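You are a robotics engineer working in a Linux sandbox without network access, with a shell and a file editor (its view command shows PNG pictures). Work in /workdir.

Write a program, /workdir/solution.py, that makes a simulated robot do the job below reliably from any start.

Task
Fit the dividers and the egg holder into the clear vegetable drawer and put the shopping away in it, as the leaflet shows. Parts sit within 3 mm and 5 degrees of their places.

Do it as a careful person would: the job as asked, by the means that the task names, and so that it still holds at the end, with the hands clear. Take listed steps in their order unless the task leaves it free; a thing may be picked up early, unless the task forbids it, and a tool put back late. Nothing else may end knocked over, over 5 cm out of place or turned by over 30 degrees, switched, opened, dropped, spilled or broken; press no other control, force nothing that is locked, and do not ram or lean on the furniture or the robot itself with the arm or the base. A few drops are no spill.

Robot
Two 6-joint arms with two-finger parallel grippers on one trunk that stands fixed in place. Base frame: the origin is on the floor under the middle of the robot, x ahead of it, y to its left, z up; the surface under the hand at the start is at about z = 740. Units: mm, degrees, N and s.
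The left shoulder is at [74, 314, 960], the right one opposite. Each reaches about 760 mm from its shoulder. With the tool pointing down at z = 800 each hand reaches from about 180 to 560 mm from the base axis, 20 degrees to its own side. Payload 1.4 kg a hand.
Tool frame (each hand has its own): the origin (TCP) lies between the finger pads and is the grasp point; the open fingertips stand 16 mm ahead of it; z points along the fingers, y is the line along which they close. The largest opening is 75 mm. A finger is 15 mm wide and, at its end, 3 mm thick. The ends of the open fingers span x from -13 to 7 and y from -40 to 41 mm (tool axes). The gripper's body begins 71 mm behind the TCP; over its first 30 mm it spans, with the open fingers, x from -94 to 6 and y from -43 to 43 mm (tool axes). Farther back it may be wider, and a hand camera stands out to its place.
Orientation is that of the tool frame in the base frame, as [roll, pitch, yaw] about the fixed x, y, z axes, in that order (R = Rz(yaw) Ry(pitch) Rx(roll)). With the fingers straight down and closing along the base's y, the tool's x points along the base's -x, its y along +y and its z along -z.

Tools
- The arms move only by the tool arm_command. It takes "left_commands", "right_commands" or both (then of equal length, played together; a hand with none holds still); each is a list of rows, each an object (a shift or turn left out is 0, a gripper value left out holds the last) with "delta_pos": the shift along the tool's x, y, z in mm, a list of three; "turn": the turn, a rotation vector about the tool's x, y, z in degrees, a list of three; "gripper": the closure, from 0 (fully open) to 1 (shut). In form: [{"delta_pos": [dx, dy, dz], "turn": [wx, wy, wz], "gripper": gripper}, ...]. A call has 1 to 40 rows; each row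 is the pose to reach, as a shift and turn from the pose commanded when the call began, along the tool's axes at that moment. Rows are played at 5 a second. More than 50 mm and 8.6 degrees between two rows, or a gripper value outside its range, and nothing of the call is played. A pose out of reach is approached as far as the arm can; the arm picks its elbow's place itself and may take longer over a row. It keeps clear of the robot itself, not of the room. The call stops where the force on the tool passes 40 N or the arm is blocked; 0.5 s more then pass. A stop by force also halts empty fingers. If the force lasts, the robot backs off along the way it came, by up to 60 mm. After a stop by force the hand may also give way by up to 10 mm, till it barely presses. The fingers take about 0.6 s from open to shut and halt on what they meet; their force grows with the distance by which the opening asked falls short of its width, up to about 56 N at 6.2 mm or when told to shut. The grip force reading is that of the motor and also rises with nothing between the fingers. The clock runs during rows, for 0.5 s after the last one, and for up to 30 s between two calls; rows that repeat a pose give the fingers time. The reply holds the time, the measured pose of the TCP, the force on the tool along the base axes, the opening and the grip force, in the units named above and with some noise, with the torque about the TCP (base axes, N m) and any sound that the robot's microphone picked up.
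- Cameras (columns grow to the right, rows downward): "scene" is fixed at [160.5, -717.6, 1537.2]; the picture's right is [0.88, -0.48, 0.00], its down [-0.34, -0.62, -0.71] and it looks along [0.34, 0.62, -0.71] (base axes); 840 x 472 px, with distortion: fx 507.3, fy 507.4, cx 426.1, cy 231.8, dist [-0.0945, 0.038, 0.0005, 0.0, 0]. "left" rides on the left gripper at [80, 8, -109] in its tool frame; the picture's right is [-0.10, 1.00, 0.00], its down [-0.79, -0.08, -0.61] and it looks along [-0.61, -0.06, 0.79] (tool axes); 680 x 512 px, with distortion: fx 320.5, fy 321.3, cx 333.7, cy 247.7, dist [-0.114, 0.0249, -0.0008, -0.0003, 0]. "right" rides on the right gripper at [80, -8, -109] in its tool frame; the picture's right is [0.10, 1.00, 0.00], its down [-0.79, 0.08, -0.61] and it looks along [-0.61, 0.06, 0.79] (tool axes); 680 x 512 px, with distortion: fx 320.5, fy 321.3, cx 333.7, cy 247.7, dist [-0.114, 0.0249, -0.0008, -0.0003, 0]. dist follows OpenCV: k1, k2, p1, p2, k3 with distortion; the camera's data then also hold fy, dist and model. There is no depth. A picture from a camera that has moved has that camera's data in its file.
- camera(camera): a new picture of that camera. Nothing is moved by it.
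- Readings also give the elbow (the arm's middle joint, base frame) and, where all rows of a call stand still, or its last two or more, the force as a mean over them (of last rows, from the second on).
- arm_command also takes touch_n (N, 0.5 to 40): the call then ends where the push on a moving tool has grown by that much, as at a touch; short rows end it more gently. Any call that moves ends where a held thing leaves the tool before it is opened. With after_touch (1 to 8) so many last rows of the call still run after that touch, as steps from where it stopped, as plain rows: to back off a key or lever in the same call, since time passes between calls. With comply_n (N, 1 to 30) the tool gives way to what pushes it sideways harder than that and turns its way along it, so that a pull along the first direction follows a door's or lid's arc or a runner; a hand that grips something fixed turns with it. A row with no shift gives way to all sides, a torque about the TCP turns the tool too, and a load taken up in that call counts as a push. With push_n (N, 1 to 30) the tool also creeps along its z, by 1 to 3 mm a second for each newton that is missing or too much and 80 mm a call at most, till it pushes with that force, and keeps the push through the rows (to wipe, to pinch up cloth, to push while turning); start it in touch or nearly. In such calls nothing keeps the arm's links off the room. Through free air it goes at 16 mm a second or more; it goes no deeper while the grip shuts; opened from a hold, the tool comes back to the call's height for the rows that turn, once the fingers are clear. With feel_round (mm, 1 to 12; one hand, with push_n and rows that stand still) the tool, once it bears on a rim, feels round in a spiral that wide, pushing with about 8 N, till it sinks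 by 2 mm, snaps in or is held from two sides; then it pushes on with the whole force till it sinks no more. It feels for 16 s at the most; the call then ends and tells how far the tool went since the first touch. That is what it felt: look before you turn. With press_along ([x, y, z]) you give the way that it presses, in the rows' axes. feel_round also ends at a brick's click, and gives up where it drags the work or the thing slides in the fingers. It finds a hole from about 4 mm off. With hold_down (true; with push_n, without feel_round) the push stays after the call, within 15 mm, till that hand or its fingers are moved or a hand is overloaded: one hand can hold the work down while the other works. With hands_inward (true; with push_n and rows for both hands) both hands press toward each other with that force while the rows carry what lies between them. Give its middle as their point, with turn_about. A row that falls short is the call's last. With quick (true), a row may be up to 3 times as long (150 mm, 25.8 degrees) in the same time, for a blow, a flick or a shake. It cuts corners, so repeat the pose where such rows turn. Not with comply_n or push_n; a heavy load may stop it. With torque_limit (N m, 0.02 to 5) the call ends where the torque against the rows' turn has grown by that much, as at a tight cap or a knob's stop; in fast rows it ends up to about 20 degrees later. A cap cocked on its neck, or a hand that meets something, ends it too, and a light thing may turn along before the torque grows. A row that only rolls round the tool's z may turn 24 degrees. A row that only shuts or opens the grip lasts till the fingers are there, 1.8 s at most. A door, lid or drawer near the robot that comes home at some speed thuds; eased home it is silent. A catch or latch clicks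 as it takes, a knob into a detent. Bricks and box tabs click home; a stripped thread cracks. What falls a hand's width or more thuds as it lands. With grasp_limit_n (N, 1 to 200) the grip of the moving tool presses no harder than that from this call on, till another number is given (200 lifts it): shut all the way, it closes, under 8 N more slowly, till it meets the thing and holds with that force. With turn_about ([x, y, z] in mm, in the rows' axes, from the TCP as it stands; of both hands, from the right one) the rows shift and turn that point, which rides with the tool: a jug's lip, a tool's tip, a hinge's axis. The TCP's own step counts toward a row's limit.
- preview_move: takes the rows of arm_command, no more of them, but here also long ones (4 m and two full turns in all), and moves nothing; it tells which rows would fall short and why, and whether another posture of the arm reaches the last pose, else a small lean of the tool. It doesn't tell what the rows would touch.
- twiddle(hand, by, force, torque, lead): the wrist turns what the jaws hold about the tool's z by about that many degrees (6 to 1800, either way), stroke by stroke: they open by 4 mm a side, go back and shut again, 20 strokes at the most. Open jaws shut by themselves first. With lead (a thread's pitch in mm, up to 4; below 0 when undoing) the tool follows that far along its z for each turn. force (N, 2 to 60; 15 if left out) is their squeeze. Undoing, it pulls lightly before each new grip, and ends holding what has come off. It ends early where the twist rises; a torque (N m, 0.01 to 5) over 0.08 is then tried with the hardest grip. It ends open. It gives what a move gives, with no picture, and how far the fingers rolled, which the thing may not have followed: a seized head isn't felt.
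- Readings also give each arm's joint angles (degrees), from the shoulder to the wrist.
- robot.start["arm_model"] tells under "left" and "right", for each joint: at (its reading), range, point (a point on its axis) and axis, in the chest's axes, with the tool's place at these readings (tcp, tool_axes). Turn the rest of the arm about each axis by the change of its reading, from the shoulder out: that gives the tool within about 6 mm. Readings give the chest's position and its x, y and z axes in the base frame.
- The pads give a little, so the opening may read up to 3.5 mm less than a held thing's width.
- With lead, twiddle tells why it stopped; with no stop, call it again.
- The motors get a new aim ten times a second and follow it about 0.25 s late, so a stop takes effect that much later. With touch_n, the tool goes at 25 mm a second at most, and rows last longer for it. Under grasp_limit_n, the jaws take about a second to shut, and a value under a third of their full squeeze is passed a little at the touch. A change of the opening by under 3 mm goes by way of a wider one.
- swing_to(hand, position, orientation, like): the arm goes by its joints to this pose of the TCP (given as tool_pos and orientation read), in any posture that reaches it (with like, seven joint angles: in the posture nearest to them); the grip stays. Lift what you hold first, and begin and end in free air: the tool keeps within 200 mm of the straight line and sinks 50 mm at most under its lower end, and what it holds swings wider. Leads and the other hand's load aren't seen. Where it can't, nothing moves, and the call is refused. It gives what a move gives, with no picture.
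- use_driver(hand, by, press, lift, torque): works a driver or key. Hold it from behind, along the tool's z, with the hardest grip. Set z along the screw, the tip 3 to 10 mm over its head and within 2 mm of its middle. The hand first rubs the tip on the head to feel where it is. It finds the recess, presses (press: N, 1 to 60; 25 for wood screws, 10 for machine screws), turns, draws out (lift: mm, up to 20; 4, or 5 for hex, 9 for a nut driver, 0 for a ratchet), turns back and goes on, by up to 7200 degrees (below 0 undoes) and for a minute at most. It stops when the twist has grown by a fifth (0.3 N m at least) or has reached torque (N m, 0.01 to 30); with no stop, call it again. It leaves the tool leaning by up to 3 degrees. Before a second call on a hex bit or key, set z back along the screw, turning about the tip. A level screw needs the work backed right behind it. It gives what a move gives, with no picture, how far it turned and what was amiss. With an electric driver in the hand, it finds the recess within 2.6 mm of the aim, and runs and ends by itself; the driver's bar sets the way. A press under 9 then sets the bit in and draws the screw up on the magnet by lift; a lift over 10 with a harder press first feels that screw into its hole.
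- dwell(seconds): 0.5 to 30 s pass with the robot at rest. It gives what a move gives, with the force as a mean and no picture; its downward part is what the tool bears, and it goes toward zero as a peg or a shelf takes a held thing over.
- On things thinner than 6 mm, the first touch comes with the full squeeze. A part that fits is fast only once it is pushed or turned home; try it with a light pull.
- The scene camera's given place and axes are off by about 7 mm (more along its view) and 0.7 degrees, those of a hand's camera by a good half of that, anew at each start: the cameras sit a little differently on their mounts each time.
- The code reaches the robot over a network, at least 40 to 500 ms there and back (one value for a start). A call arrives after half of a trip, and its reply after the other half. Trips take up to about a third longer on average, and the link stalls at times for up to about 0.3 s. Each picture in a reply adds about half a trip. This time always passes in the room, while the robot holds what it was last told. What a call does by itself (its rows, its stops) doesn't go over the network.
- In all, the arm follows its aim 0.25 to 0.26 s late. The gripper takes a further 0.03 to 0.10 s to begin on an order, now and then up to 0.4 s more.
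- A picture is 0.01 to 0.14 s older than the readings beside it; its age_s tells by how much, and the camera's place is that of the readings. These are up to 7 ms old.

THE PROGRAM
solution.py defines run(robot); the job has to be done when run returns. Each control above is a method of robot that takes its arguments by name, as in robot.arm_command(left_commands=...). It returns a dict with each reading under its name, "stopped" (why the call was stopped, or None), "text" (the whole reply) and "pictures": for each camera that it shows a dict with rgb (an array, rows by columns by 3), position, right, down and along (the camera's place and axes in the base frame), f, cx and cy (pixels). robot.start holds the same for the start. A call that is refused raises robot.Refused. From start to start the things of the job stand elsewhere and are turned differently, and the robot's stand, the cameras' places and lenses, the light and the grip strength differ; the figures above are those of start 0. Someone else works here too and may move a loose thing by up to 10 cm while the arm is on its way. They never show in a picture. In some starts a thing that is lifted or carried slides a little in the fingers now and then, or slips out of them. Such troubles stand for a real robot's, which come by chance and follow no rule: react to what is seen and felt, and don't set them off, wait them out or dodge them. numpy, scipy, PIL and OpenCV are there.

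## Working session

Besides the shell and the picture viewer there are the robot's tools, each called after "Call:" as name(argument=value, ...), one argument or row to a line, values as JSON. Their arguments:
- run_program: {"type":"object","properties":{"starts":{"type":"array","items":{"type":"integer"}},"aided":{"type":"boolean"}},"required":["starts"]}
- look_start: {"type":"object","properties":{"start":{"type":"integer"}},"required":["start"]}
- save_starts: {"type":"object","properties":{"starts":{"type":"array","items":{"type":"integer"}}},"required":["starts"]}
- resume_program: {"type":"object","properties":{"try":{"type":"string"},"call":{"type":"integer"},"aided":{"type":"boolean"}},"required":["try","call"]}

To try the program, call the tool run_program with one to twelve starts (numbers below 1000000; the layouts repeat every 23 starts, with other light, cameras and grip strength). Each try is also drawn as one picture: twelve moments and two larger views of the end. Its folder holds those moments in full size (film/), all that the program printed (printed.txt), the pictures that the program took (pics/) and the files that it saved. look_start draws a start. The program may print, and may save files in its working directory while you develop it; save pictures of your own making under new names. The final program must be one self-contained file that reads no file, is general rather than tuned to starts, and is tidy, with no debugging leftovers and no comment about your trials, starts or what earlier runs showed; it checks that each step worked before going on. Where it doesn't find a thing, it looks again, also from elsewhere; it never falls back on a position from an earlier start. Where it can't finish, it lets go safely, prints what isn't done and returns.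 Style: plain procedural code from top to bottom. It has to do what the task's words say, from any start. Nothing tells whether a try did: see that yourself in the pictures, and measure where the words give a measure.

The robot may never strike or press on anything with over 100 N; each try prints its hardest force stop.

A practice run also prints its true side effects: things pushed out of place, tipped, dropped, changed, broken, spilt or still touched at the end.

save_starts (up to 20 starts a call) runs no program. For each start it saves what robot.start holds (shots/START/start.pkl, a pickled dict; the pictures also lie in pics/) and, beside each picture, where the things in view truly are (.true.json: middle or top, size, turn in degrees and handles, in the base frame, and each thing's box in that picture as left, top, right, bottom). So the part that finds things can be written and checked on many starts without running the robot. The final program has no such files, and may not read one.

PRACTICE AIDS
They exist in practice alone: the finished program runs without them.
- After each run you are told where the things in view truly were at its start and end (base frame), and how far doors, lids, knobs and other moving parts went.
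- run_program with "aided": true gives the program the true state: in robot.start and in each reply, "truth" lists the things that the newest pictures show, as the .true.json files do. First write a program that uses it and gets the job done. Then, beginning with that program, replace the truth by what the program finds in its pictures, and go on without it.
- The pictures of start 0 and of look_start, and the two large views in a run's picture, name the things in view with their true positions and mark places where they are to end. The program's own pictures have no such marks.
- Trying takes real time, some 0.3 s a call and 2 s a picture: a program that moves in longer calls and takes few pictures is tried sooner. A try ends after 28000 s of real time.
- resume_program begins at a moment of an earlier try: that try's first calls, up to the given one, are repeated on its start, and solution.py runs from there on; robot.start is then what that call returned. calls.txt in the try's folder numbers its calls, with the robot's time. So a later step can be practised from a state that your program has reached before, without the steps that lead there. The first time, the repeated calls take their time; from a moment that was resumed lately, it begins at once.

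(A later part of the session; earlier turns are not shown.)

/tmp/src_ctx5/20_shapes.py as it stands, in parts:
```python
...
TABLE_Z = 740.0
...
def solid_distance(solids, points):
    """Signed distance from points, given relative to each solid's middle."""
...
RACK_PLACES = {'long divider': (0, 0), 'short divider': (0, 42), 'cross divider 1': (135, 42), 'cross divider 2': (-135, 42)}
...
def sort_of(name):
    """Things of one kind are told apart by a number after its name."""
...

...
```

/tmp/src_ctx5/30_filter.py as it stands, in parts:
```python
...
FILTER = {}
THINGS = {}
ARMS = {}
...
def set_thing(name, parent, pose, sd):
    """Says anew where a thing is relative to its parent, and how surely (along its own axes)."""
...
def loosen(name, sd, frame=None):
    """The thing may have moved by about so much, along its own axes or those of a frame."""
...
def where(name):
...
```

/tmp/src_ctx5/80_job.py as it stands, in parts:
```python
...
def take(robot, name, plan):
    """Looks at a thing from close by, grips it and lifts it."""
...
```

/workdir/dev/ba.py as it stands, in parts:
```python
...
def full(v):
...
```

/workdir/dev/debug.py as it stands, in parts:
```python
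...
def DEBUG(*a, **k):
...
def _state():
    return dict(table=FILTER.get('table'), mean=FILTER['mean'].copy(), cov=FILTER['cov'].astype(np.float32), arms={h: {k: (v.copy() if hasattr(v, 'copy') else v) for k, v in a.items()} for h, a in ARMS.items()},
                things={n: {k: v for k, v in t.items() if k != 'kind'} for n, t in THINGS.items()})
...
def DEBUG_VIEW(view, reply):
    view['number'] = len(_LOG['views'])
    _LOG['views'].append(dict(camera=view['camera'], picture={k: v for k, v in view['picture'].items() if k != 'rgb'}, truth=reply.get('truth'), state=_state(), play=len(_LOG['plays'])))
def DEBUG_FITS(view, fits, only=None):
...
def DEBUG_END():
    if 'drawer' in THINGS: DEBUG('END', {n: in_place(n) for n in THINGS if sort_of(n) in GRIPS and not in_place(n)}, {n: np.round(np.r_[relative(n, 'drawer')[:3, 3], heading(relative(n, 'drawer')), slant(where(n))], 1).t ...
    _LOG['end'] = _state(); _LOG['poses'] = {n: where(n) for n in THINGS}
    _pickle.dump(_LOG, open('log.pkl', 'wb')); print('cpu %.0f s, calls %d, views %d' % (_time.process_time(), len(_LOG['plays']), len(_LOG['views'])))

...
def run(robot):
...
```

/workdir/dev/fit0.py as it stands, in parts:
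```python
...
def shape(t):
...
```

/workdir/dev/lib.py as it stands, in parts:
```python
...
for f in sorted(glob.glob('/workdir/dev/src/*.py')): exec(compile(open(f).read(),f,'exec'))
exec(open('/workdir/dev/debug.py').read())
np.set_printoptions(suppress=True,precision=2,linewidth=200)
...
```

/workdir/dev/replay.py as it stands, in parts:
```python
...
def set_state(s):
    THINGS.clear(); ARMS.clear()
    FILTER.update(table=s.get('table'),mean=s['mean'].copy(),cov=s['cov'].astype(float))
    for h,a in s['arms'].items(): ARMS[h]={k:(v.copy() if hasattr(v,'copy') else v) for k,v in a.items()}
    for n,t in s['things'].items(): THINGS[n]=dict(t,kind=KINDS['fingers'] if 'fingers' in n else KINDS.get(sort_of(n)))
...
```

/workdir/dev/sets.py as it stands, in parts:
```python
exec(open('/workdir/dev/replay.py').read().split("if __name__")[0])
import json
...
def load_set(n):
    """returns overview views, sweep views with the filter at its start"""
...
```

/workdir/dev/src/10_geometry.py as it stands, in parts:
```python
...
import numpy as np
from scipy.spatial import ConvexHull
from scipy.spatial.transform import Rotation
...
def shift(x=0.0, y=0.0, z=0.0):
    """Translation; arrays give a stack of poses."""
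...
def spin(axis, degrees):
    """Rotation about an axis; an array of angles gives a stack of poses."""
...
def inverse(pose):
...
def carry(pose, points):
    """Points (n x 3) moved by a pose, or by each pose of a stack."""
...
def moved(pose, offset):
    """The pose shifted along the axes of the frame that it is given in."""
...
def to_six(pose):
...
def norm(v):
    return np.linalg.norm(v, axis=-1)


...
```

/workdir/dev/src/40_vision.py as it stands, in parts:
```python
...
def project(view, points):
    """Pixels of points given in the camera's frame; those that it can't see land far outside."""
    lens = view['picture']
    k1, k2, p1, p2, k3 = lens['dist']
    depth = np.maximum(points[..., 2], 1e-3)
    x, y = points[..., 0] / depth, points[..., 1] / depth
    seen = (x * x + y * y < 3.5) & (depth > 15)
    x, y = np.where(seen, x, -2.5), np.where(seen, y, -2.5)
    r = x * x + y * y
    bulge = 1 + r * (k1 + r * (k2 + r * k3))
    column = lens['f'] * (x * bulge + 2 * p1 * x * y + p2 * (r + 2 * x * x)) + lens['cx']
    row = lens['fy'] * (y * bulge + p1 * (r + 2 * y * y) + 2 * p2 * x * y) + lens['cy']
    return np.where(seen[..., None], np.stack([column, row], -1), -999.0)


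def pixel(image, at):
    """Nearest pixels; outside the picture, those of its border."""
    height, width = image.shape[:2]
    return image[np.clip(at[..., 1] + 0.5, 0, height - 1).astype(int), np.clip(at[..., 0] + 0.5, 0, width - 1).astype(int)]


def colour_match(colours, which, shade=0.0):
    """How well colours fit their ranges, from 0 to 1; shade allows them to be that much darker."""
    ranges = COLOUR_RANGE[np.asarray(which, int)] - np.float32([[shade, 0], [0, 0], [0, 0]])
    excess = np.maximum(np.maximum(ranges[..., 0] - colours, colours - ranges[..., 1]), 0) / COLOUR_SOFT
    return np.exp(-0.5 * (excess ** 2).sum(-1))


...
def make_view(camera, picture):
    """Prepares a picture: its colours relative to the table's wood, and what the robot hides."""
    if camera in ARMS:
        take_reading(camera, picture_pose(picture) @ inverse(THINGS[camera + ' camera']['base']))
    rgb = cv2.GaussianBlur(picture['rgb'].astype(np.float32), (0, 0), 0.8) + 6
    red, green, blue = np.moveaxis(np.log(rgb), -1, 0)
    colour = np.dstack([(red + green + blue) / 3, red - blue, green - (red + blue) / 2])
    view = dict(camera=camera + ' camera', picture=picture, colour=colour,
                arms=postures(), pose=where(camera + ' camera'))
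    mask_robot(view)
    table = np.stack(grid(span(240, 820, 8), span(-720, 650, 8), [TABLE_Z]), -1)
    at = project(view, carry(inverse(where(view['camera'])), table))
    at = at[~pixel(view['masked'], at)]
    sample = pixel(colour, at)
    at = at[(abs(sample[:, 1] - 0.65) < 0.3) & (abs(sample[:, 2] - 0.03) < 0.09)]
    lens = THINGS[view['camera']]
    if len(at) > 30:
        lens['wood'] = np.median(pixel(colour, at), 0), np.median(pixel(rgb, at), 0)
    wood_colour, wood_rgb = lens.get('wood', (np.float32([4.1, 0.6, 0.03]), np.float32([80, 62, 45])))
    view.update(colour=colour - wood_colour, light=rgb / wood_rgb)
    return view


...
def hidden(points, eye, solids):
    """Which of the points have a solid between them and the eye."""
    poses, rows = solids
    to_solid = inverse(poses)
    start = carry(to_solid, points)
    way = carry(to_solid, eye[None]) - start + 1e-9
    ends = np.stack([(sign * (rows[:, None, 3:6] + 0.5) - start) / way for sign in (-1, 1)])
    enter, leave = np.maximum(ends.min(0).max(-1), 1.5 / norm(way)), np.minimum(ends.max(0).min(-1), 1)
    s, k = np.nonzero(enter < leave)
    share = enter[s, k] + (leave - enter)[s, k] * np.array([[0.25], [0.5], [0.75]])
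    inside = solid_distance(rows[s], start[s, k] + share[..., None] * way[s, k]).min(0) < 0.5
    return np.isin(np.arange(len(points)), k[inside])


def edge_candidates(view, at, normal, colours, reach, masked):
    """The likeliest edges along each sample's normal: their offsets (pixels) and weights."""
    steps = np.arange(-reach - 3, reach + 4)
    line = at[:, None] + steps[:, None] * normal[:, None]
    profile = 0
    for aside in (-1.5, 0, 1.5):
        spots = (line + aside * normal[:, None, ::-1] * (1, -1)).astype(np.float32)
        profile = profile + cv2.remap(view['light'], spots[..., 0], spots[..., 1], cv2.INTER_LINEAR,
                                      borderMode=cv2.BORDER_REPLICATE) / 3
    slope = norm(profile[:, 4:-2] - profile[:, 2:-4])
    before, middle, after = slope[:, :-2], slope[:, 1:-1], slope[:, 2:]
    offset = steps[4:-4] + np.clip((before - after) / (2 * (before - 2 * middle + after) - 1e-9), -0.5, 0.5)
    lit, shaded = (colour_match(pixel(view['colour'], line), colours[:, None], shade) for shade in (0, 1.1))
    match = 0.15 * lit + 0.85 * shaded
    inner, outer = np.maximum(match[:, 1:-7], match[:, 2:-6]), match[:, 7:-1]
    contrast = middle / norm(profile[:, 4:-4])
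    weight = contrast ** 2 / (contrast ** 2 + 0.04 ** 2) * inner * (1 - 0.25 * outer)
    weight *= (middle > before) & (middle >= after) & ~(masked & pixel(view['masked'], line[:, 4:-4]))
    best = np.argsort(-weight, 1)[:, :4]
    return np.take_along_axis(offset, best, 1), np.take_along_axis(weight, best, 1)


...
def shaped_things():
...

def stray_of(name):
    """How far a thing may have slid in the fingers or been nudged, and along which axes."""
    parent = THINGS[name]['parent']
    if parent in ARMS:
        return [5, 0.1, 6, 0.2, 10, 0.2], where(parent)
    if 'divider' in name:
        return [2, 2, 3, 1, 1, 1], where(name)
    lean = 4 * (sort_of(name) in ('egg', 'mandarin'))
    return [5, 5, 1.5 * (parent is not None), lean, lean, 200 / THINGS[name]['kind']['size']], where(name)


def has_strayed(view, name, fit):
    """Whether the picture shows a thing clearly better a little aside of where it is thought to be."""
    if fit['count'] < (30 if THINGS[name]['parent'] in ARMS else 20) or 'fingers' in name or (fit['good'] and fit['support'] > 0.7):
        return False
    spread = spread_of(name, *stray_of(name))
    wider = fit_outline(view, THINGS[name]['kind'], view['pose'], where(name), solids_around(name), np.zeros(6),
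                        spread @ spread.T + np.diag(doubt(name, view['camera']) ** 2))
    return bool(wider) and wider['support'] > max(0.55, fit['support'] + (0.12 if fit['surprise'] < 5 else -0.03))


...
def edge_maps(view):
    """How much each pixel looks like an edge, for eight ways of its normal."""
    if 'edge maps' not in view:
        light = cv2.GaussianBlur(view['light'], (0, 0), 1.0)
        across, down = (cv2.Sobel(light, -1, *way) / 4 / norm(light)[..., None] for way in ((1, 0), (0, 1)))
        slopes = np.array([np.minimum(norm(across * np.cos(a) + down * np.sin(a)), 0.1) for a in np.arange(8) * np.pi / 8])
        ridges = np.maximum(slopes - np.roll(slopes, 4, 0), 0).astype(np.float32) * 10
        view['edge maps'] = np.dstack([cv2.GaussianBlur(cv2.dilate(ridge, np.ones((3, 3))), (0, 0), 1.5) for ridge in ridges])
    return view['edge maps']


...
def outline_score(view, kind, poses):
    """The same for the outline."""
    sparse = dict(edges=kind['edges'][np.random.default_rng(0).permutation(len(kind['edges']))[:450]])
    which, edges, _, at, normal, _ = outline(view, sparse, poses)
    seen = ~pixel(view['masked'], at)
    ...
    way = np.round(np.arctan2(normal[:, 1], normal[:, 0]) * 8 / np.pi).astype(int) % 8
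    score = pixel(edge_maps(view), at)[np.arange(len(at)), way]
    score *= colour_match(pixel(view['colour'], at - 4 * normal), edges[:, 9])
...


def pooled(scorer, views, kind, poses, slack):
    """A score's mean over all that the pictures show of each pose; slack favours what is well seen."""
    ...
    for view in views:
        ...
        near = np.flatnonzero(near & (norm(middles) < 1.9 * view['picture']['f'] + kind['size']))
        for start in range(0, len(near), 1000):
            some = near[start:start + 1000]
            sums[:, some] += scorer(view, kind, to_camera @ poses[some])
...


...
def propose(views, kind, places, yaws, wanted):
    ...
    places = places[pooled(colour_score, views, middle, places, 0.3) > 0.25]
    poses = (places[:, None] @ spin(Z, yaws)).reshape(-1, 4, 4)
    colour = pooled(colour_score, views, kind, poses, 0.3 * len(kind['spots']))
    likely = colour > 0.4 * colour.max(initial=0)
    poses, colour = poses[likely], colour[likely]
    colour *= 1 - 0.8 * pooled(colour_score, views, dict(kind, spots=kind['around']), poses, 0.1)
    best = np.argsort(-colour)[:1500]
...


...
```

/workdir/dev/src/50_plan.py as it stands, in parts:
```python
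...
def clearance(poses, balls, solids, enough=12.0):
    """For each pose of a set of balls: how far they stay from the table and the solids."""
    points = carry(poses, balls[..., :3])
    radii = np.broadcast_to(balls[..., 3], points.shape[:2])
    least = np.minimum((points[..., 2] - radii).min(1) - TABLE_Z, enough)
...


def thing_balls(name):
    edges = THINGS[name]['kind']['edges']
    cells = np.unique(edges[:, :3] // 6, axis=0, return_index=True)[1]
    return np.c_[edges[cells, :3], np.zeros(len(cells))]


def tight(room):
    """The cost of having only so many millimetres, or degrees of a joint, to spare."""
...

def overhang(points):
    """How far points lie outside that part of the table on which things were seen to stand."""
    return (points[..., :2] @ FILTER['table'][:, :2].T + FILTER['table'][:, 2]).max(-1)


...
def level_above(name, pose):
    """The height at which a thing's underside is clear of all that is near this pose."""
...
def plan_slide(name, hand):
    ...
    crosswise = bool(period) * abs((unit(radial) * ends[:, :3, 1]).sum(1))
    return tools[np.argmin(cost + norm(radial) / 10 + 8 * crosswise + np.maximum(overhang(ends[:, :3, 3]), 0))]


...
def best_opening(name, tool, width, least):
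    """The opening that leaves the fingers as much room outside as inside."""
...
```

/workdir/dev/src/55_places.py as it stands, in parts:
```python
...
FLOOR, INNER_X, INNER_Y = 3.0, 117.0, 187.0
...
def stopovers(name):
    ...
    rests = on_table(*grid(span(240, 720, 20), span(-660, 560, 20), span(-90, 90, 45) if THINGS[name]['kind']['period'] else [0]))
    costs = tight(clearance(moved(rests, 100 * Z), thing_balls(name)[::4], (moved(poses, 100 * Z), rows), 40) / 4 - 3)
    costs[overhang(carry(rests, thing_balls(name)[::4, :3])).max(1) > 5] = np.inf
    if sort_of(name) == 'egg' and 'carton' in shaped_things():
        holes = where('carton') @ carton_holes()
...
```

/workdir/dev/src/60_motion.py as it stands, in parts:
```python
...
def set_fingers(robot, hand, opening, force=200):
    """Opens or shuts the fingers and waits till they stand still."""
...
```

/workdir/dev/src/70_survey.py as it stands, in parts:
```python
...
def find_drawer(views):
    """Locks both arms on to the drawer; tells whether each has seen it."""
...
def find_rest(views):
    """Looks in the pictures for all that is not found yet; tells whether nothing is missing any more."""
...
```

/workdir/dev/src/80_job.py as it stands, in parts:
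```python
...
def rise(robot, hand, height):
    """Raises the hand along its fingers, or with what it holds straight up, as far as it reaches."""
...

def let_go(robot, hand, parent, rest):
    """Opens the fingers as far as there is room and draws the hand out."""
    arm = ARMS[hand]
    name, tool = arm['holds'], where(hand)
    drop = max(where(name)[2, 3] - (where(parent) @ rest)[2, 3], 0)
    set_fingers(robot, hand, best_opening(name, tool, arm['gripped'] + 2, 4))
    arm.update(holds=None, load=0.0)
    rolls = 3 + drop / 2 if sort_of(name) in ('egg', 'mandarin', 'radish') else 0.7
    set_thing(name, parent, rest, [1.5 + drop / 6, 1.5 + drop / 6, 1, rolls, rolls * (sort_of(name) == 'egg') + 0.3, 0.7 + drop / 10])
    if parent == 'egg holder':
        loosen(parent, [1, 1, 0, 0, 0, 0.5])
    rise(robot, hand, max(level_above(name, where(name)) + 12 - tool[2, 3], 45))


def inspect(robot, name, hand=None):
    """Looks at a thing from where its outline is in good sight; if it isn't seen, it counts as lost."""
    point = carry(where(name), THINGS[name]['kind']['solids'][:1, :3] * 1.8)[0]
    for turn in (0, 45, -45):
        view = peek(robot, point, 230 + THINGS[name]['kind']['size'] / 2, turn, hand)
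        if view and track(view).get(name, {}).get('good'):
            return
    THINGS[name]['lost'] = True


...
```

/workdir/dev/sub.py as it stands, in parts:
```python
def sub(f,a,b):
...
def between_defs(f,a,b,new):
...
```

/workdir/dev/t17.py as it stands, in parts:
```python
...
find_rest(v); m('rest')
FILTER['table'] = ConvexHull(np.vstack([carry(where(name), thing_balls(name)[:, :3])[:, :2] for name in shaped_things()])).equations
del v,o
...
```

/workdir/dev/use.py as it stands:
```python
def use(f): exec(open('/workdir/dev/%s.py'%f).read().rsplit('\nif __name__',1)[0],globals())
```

View /workdir/view/a.png

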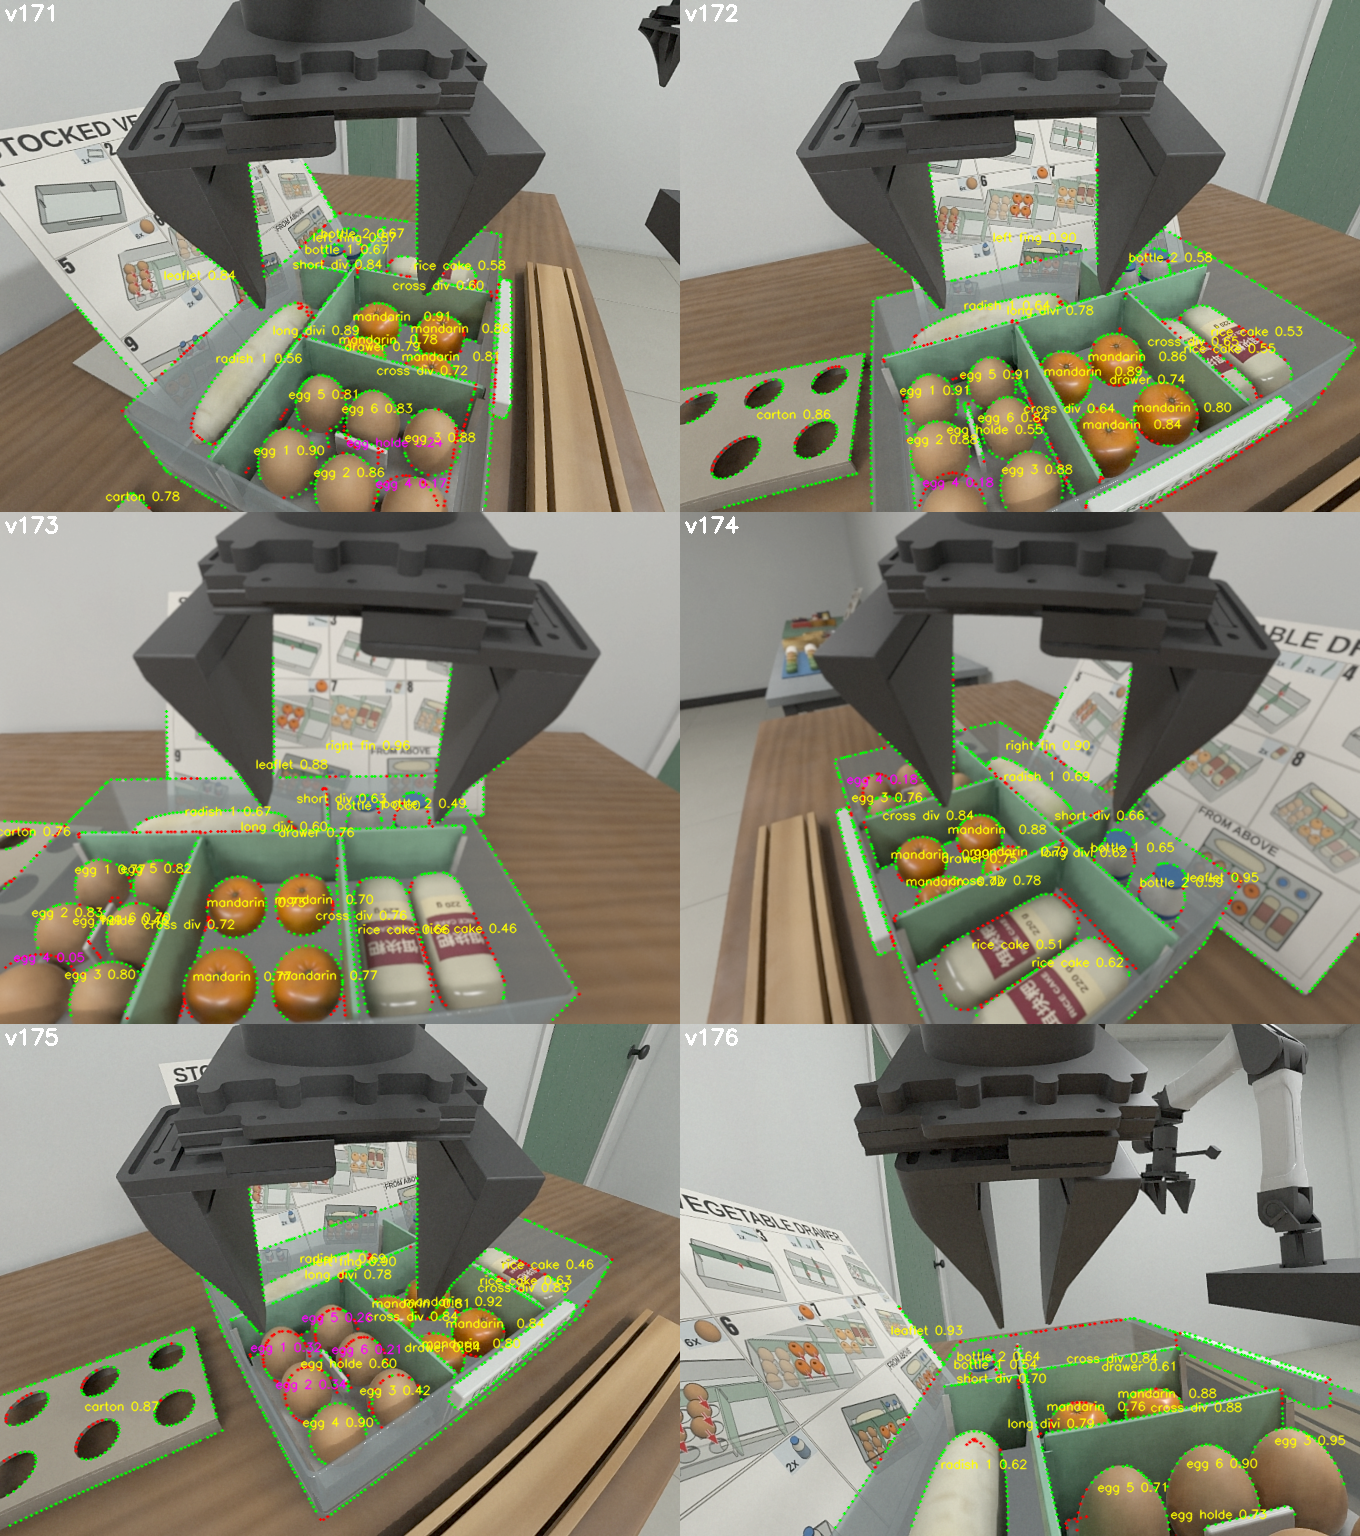

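```bash
cd /workdir
python3 - <<'E'
exec(open('/workdir/dev/sub.py').read())
sub('10_geometry.py','import ConvexHull','import Delaunay')
sub('50_plan.py','''def overhang(points):
    """How far points lie outside that part of the table on which things were seen to stand."""
    return (points[..., :2] @ FILTER['table'][:, :2].T + FILTER['table'][:, 2]).max(-1)
''','''def near_edge(points):
    """Which points lie outside that part of the table on which things were seen to stand."""
    return FILTER['table'].find_simplex(points[..., :2]) < 0
''')
sub('50_plan.py','''np.maximum(overhang(ends[:, :3, 3]), 0))]''','''20 * near_edge(ends[:, :3, 3]))]''')
sub('50_plan.py','''def thing_balls(name):
    edges = THINGS[name]['kind']['edges']
    cells = np.unique(edges[:, :3] // 6, axis=0, return_index=True)[1]
''','''def thing_balls(name, spacing=6):
    edges = THINGS[name]['kind']['edges']
    cells = np.unique(edges[:, :3] // spacing, axis=0, return_index=True)[1]
''')
sub('70_survey.py','''ConvexHull(np.vstack([carry(where(name), thing_balls(name)[:, :3])[:, :2] for name in shaped_things()])).equations''','''Delaunay(np.vstack([carry(where(name), thing_balls(name, 20)[:, :3])[:, :2] for name in shaped_things()]))''')
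sub('55_places.py','''    costs = tight(clearance(moved(rests, 100 * Z), thing_balls(name)[::4], (moved(poses, 100 * Z), rows), 40) / 4 - 3)
    costs[overhang(carry(rests, thing_balls(name)[::4, :3])).max(1) > 5] = np.inf
''','''    balls = thing_balls(name, 22)
    rests = rests[~near_edge(carry(rests, balls[:, :3])).any(1)]
    costs = tight(clearance(moved(rests, 100 * Z), balls, (moved(poses, 100 * Z), rows), 45) / 4 - 4)
''')
# compact views
sub('40_vision.py','''    view = dict(camera=camera + ' camera', picture=picture, colour=colour,
                arms''','''    view = dict(camera=camera + ' camera', lens={key: picture[key] for key in ('f', 'fy', 'cx', 'cy', 'dist')}, colour=colour,
                arms''')
sub('40_vision.py','''    lens = THINGS[view['camera']]
    if len(at) > 30:
        lens['wood'] = np.median(pixel(colour, at), 0), np.median(pixel(rgb, at), 0)
    wood_colour, wood_rgb = lens.get('wood', (np.float32([4.1, 0.6, 0.03]), np.float32([80, 62, 45])))
    view.update(colour=colour - wood_colour, light=rgb / wood_rgb)
''','''    eye = THINGS[view['camera']]
    if len(at) > 30:
        eye['wood'] = np.median(pixel(colour, at), 0), np.median(pixel(rgb, at), 0)
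    wood_colour, wood_rgb = eye.get('wood', (np.float32([4.1, 0.6, 0.03]), np.float32([80, 62, 45])))
    view.update(colour=(colour - wood_colour).astype(np.float16), light=(2000 * rgb / wood_rgb).astype(np.uint16))
    DEBUG(view.update(picture=picture) if '__OFFLINE__' in globals() else None)
''')
s=open('/workdir/dev/src/40_vision.py').read()
s=s.replace("view['picture']","view['lens']"); open('/workdir/dev/src/40_vision.py','w').write(s)
sub('40_vision.py','''                                      borderMode=cv2.BORDER_REPLICATE) / 3''','''                                      borderMode=cv2.BORDER_REPLICATE).astype(np.float32)''')
sub('40_vision.py','''    """How much each pixel looks like an edge, for eight ways of its normal."""''','''    """How much every second pixel looks like an edge (0 to 250), for eight ways of its normal."""''')
sub('40_vision.py','''        light = cv2.GaussianBlur(view['light'], (0, 0), 1.0)''','''        light = cv2.GaussianBlur(view['light'].astype(np.float32), (0, 0), 1.0)''')
sub('40_vision.py','''        slopes = np.array([np.minimum(norm(across * np.cos(a) + down * np.sin(a)), 0.1) for a in np.arange(8) * np.pi / 8])
        ridges = np.maximum(slopes - np.roll(slopes, 4, 0), 0).astype(np.float32) * 10
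        view['edge maps'] = np.dstack([cv2.GaussianBlur(cv2.dilate(ridge, np.ones((3, 3))), (0, 0), 1.5) for ridge in ridges])
''','''        slopes = [(2500 * np.minimum(norm(across * np.cos(a) + down * np.sin(a)), 0.1)).astype(np.uint8)
                  for a in np.float32(np.arange(8) * np.pi / 8)]
        ridges = [cv2.dilate(cv2.subtract(slopes[k], slopes[k - 4]), np.ones((3, 3))) for k in range(8)]
        view['edge maps'] = np.dstack([cv2.GaussianBlur(ridge, (0, 0), 1.5)[::2, ::2] for ridge in ridges])
''')
sub('40_vision.py','''    score = pixel(edge_maps(view), at)[np.arange(len(at)), way]''','''    score = pixel(edge_maps(view), at / 2)[np.arange(len(at)), way] / 250''')
sub('40_vision.py','''        for start in range(0, len(near), 1000):
            some = near[start:start + 1000]''','''        batch = 4000 if scorer is colour_score else 300
        for start in range(0, len(near), batch):
            some = near[start:start + batch]''')
sub('40_vision.py','''    poses, rows = solids
    return solid_distance(rows[:, None], carry(inverse(poses), points)).min(0, initial=999)''','''    least = np.full(len(points), 999.0)
    for pose, row in zip(*solids):
        least = np.minimum(least, solid_distance(row, carry(inverse(pose), points)))
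    return least''')
sub('10_geometry.py','''    return np.linalg.norm(v, axis=-1)''','''    return np.sqrt(np.einsum('...i,...i', v, v))''')
import re
for f in ('t14','t17'):
    s=open('/workdir/dev/%s.py'%f).read()
    s=re.sub(r"ConvexHull\(.*equations","Delaunay(np.vstack([carry(where(name), thing_balls(name, 20)[:, :3])[:, :2] for name in shaped_things()]))",s); open('/workdir/dev/%s.py'%f,'w').write(s)
s=open('/workdir/dev/debug.py').read()
s=s.replace("picture={k: v for k, v in view['picture'].items() if k != 'rgb'}","picture={k: v for k, v in reply['pictures'][view['camera'].split()[0]].items() if k != 'rgb'}")
s=s.replace("table=FILTER.get('table'), ","table=FILTER['table'].points[FILTER['table'].convex_hull.ravel()] if FILTER.get('table') else None, ")
s=s.replace("print('cpu %.0f s, calls %d, views %d' % (_time.process_time(),","import resource; print('cpu %.0f s, %.0f MB, calls %d, views %d' % (_time.process_time(), resource.getrusage(0).ru_maxrss / 1024,")
open('/workdir/dev/debug.py','w').write(s)
s=open('/workdir/dev/replay.py').read()
s=s.replace("table=s.get('table'),","table=Delaunay(s['table']) if s.get('table') is not None and s['table'].shape[1]==2 else None,")
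open('/workdir/dev/replay.py','w').write(s)
E
grep -n "picture'\]" dev/src/*.py; python3 dev/t17.py | grep -v '^  '; cat > /tmp/prof.py <<'E'
exec(open('/workdir/dev/sets.py').read())
import cProfile,pstats,io,contextlib
o,v=load_set(5)
with contextlib.redirect_stdout(io.StringIO()): cProfile.run('find_drawer(v); find_rest(v)','/tmp/p')
pstats.Stats('/tmp/p').sort_stats('cumtime').print_stats(24)
E
python3 /tmp/prof.py | cut -c1-150 | tail -28
```

```text
leaflet 0.81(678,-97,4) 0.42(698,-91,-4) 0.30(808,-97,-4) 0.25(788,-97,-14) 0.31(808,-61,-2)
rack 0.87(350,-76,90) 0.62(350,-100,90) 0.58(350,-36,90) 0.56(350,20,90) 0.55(350,-124,90)
egg holder 0.85(435,315,88) 0.32(455,335,0) 0.33(455,295,0) 0.29(415,295,0) 0.45(435,360,88)
carton 0.57(580,280,88) 0.35(550,320,176) 0.32(520,285,88) 0.29(580,340,88) 0.24(610,310,176)
radish 1 0.62(320,255,-80) 0.40(315,275,-80) 0.25(315,295,-80) 0.27(710,-460,104) 0.36(320,235,-87)
rice cake 1 0.77(515,-320,32) 0.75(725,-490,104) 0.21(700,-500,128) 0.18(240,-10,88) 0.22(725,-470,128) 0.11(785,-740,136)
bottle 1 0.78(365,-545,0) 0.76(340,-425,0) 0.08(330,-390,0)
mandarin 1 0.82(535,-555,0) 0.83(620,-440,0) 0.82(435,-455,0) 0.80(360,-345,0) 0.22(640,-440,0) 0.16(550,-570,0) 0.14(375,-330,0) 0.16(520,-540,0)
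egg 1 0.68(609,213,87) 0.73(546,282,87) 0.68(612,279,87) 0.58(420,430,0) 0.55(560,440,0) 0.55(705,365,0) 0.25(685,365,0) 0.15(725,370,0) 0.21(705,385,0) 0.20(540,435,0)

   ncalls  tottime  percall  cumtime  percall filename:lineno(function)
        1    0.000    0.000   36.350   36.350 {built-in method builtins.exec}
        1    0.000    0.000   36.350   36.350 <string>:1(<module>)
        1    0.000    0.000   30.521   30.521 /workdir/dev/src/70_survey.py:71(find_rest)
        9    0.003    0.000   26.601    2.956 /workdir/dev/src/40_vision.py:389(find)
       25    0.206    0.008   25.444    1.018 /workdir/dev/src/40_vision.py:345(propose)
      152    1.642    0.011   25.304    0.166 /workdir/dev/src/40_vision.py:324(pooled)
     3161    0.100    0.000   10.930    0.003 /workdir/dev/src/40_vision.py:305(colour_score)
     1730    0.481    0.000    8.641    0.005 /workdir/dev/src/40_vision.py:161(fit_outline)
      392    1.023    0.003    8.418    0.021 /workdir/dev/src/40_vision.py:312(outline_score)
     2122    2.332    0.001    6.137    0.003 /workdir/dev/src/40_vision.py:92(outline)
        1    0.000    0.000    5.829    5.829 /workdir/dev/src/70_survey.py:59(find_drawer)
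    71625    5.539    0.000    5.539    0.000 {method 'reduce' of 'numpy.ufunc' objects}
        2    0.001    0.001    5.450    2.725 /workdir/dev/src/70_survey.py:38(lock_on)
       64    0.003    0.000    4.746    0.074 /workdir/dev/src/40_vision.py:276(track)
    11598    4.315    0.000    4.703    0.000 /workdir/dev/src/40_vision.py:6(project)
     5425    2.908    0.001    4.656    0.001 /workdir/dev/src/40_vision.py:27(colour_match)
       52    0.008    0.000    4.536    0.087 /workdir/dev/src/40_vision.py:363(confirm)
       68    0.103    0.002    4.142    0.061 /workdir/dev/src/40_vision.py:217(fit_all)
    11964    3.400    0.000    3.904    0.000 /workdir/dev/src/40_vision.py:21(pixel)
    10015    3.777    0.000    3.812    0.000 /workdir/dev/src/10_geometry.py:42(carry)
     2194    0.106    0.000    3.645    0.002 /workdir/dev/src/40_vision.py:187(merit)
        2    0.002    0.001    3.517    1.758 /workdir/dev/src/70_survey.py:32(track_all)
    47365    0.037    0.000    2.748    0.000 {method 'sum' of 'numpy.ndarray' objects}

import 82 MB 0.5 s
views 211 MB 1.1 s
drawer 238 MB 7.5 s
free 238 MB 7.6 s
rest 377 MB 43.5 s
goals 377 MB 43.5 s
long divider 377 MB 44.3 s
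goals 377 MB 44.3 s
egg 1 456 MB 46.8 s
goals 456 MB 47.2 s
radish 1 456 MB 47.7 s
goals 456 MB 47.7 s
mandarin 1 456 MB 48.3 s
pinch 456 MB 49.2 s
```

```bash
cd /workdir; python3 - <<'E'
exec(open('/workdir/dev/sub.py').read())
sub('40_vision.py','''    poses = (places[:, None] @ spin(Z, yaws)).reshape(-1, 4, 4)
    colour = pooled(colour_score, views, kind, poses, 0.3 * len(kind['spots']))
    likely = colour > 0.4 * colour.max(initial=0)
    poses, colour = poses[likely], colour[likely]
''','''    colour = np.array([pooled(colour_score, views, kind, places @ turn, 0.3 * len(kind['spots'])) for turn in spin(Z, yaws)])
    yaw, place = np.nonzero(colour > 0.4 * colour.max(initial=0))
    poses, colour = places[place] @ spin(Z, yaws)[yaw], colour[yaw, place]
''')
sub('40_vision.py','''    return np.exp(-0.5 * (excess ** 2).sum(-1))''','''    return np.exp(-0.5 * norm(excess) ** 2)''')
sub('40_vision.py','''    return image[np.clip(at[..., 1] + 0.5, 0, height - 1).astype(int), np.clip(at[..., 0] + 0.5, 0, width - 1).astype(int)]''','''    row, column = np.clip(at[..., 1] + 0.5, 0, height - 1).astype(int), np.clip(at[..., 0] + 0.5, 0, width - 1).astype(int)
    return image.reshape(height * width, *image.shape[2:]).take(row * width + column, 0)''')
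sub('50_plan.py','''    points = carry(poses, balls[..., :3])
    radii''','''    if len(poses) > 1 and len(poses) * balls.shape[-2] > 60000:
        halves = zip(np.array_split(poses, 2), np.array_split(balls, 2) if balls.ndim == 3 else [balls] * 2)
        return np.concatenate([clearance(*half, solids, enough) for half in halves])
    points = carry(poses, balls[..., :3])
    radii''')
# ---- seated things can't stray sideways
between_defs('40_vision.py','def stray_of','def has_strayed','''def stray_of(name):
    """How far a thing may have slid in the fingers or been nudged, and along which axes."""
    parent, size = THINGS[name]['parent'], THINGS[name]['kind']['size']
    if parent in ARMS:
        return [5, 0.1, 6, 0.2, 10, 0.2], where(parent)
    if name in RACK_PLACES:
        return [0.3, 0, 3, 0, 120 / size, 0] if parent == 'drawer' else [2, 1, 3, 1, 120 / size, 0.3], where(name)
    if parent == 'egg holder':
        return [0.5, 0.5, 1.5, 10, 10, 0], where(name) @ shift(0, 0, 16)
    lean = 4 * (sort_of(name) in ('egg', 'mandarin'))
    return [5, 5, 1.0 * (parent is not None), lean, lean, 200 / size], where(name)


''')
sub('40_vision.py','''    if fit['count'] < (30 if THINGS[name]['parent'] in ARMS else 20) or 'fingers' in name or (fit['good'] and fit['support'] > 0.7):
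        return False
''','''    enough = 20 + THINGS[name]['kind']['size'] / 2 * (name == 'egg holder') + 10 * (THINGS[name]['parent'] in ARMS)
    if fit['count'] < enough or 'fingers' in name or (fit['good'] and fit['support'] > 0.7):
        return False
''')
between_defs('80_job.py','def let_go','def inspect','''def let_go(robot, hand, parent, rest):
    """Opens the fingers as far as there is room and draws the hand out."""
    arm = ARMS[hand]
    name, tool = arm['holds'], where(hand)
    off = to_six(inverse(where(parent) @ rest) @ where(name))
    set_fingers(robot, hand, best_opening(name, tool, arm['gripped'] + 2, 4))
    arm.update(holds=None, load=0.0)
    drop, in_hole = max(off[2], 0), sort_of(name) == 'egg' and rest[2, 3] % TABLE_Z > FLOOR + 4
    if name in RACK_PLACES:
        set_thing(name, parent, rest @ shift(np.clip(off[0], -2, 2)), [0.7, 0.4, 0.5, 0.5, 30 / THINGS[name]['kind']['size'], 0.2])
    elif in_hole:
        set_thing(name, parent, rest, [0.5, 0.5, 1, 0, 0, 0])
        loosen(name, [0, 0, 0, 5, 5, 0], where(name) @ shift(0, 0, 16))
    else:
        rolls = 3 + drop / 2 if sort_of(name) in ('egg', 'mandarin', 'radish') else 0.7
        spread = [1.5 + drop / 6, 1.5 + drop / 6, 0.7, rolls, 0.5 if THINGS[name]['kind']['period'] else rolls, 0.7 + drop / 10]
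        set_thing(name, parent, rest @ shift(*off[:2].clip(-3, 3)), spread)
    if parent == 'egg holder':
        loosen(parent, [0.7, 0.7, 0, 0, 0, 0.4])
    rise(robot, hand, max(level_above(name, where(name)) + 12 - tool[2, 3], 45))


''')
E
python3 dev/t17.py >/dev/null; grep -n "strays" runs/019_start51/debug.txt | cut -c1-150 | sed -n 1,60p
```

```text
21:  strays {'cross divider 1': np.float64(0.59)}
31:  strays {'cross divider 2': np.float64(0.65)}
45:  strays {'cross divider 1': np.float64(0.68)}
59:  strays {'cross divider 2': np.float64(0.52)}
64:  strays {'short divider': np.float64(0.67)}
121:  strays {'cross divider 1': np.float64(0.9)}
157:  strays {'long divider': np.float64(0.68)}
167:  strays {'long divider': np.float64(0.57)}
171:  strays {'cross divider 2': np.float64(0.7)}
227:  strays {'cross divider 1': np.float64(0.63)}
242:  strays {'long divider': np.float64(0.64)}
268:  strays {'cross divider 1': np.float64(0.5)}
273:  strays {'mandarin 3': np.float64(0.59)}
279:  strays {'long divider': np.float64(0.7)}
291:  strays {'cross divider 1': np.float64(0.68)}
295:  strays {'mandarin 4': np.float64(0.66)}
300:  strays {'short divider': np.float64(0.4)}
325:  strays {'cross divider 2': np.float64(0.53)}
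338:  strays {'mandarin 1': np.float64(0.44)}
342:  strays {'cross divider 2': np.float64(0.56)}
373:  strays {'rice cake 1': np.float64(0.34)}
381:  strays {'egg holder': np.float64(0.35)}
384:  strays {'egg 6': np.float64(0.16)}
388:  strays {'long divider': np.float64(0.63)}
415:  strays {'egg 1': np.float64(0.24), 'egg 2': np.float64(0.22), 'egg 3': np.float64(0.18), 'egg 5': np.float64(0.27)}
419:  strays {'cross divider 2': np.float64(0.65), 'rice cake 1': np.float64(0.41)}
422:  strays {'long divider': np.float64(0.41), 'egg holder': np.float64(0.46), 'cross divider 1': np.float64(0.64), 'egg 4': np.float64(0.26)}
424:  strays {'egg 3': np.float64(0.11), 'egg 5': np.float64(0.15), 'egg 6': np.float64(0.11)}
438:  strays {'short divider': np.float64(0.68)}
444:  strays {'cross divider 1': np.float64(0.61)}
477:  strays {'egg 1': np.float64(0.28), 'egg 2': np.float64(0.12)}
483:  strays {'carton': np.float64(0.62)}
496:  strays {'cross divider 1': np.float64(0.18)}
501:  strays {'rice cake 2': np.float64(0.34)}import 82 MB 0.6 s
views 211 MB 1.1 s
drawer 240 MB 7.5 s
free 240 MB 7.5 s
rest 313 MB 33.7 s
goals 313 MB 33.7 s
long divider 313 MB 34.1 s
goals 313 MB 34.2 s
egg 1 313 MB 35.6 s
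goals 313 MB 35.8 s
radish 1 313 MB 36.1 s
goals 313 MB 36.1 s
mandarin 1 313 MB 36.6 s
pinch 313 MB 37.4 s
```

```bash
cd /workdir; python3 dev/replay.py 019_start51 107,108,114,130,131,146 3 | cut -c1-300; grep -n -A14 ">> rice cake 2 to None" runs/019_start51/debug.txt | cut -c1-200
```

```text
  v107 r: leat=0.67/0.4/18 drar=0.63/1.7/138 lonr=0.58/0.2/34 rad1=0.73/1.2/19 cro2=0.81/2.3/77 shor=0.58/0.9/18 !man1=0.24/0.7/31 egg2=0.84/0.1/16 egg3=0.71/0.3/13 egg4=0.86/0.7/17 egg6=0.64/0.4/12
  v108 r: leat=0.68/0.3/18 drar=0.63/2.2/133 lonr=0.73/2.5/45 rad1=0.72/1.6/18 cro2=0.79/1.6/79 shor=0.59/0.9/18 !man1=0.27/0.9/31 egg2=0.79/0.5/19 egg3=0.68/0.7/12 egg4=0.83/0.5/18 egg6=0.60/0.3/10
  v114 r: drar=0.62/2.0/169 lonr=0.70/2.8/38 cro2=0.70/2.4/74 man1=0.59/2.1/33 !man3=0.24/1.6/31 egg1=0.85/0.6/18 egg2=0.79/0.1/12 egg5=0.66/0.8/13 egg6=0.68/0.2/12
  v130 r: drar=0.70/1.6/153 lonr=0.90/0.9/73 rad1=0.49/1.3/36 cro1=0.85/1.3/89 cro2=0.81/0.4/23 man1=0.66/0.9/33 man2=0.75/0.5/21 man3=0.79/1.4/21 !man4=0.40/1.5/30 egg4=0.88/0.7/14 egg5=0.65/0.3/9
  v131 r: drar=0.66/1.6/154 lonr=0.90/0.7/74 rad1=0.50/0.8/30 cro1=0.86/0.5/89 cro2=0.80/0.1/23 man1=0.69/0.9/34 man2=0.73/0.3/20 man3=0.81/1.1/21 man4=0.50/1.3/30 egg4=0.90/0.5/14 egg5=0.70/0.1/10
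  v146 r: rigs=0.97/0.6/82 leat=0.81/1.0/66
345:>> rice cake 2 to None right cost 7.3 [6.3] at [ 718. -495.] grasp [31.43  4.44 31.82] tilt 58 call 375 view 141 PINCH [-150.25    0.     58.32   23.67   24.      1.96   11.71] off pad -4.3
346-  v141 r: 
347-  v142 r: 
348-   at grasp, miss [ 4.5   0.51  0.47 -0.04  0.3  -0.38] opening 74.9
349-   gripped 51.9 miss [ 7.13  0.17  2.27  0.27  0.39 -0.21]
350-   slid to [ 577.44 -436.17  739.57] opening 50.9
351-  v146 r: 
352-  v147 r: 
353-  v148 r: 
354-  v149 r: !cro2=0.40/0.1/11
355-rice cake 2 0.74(595,-430,168) 0.28(575,-425,168) 0.20(595,-450,8)
356-  v146 r: 
357-  v147 r: 
358-  v148 r: 
359-  v149 r: !cro2=0.40/0.2/11
```

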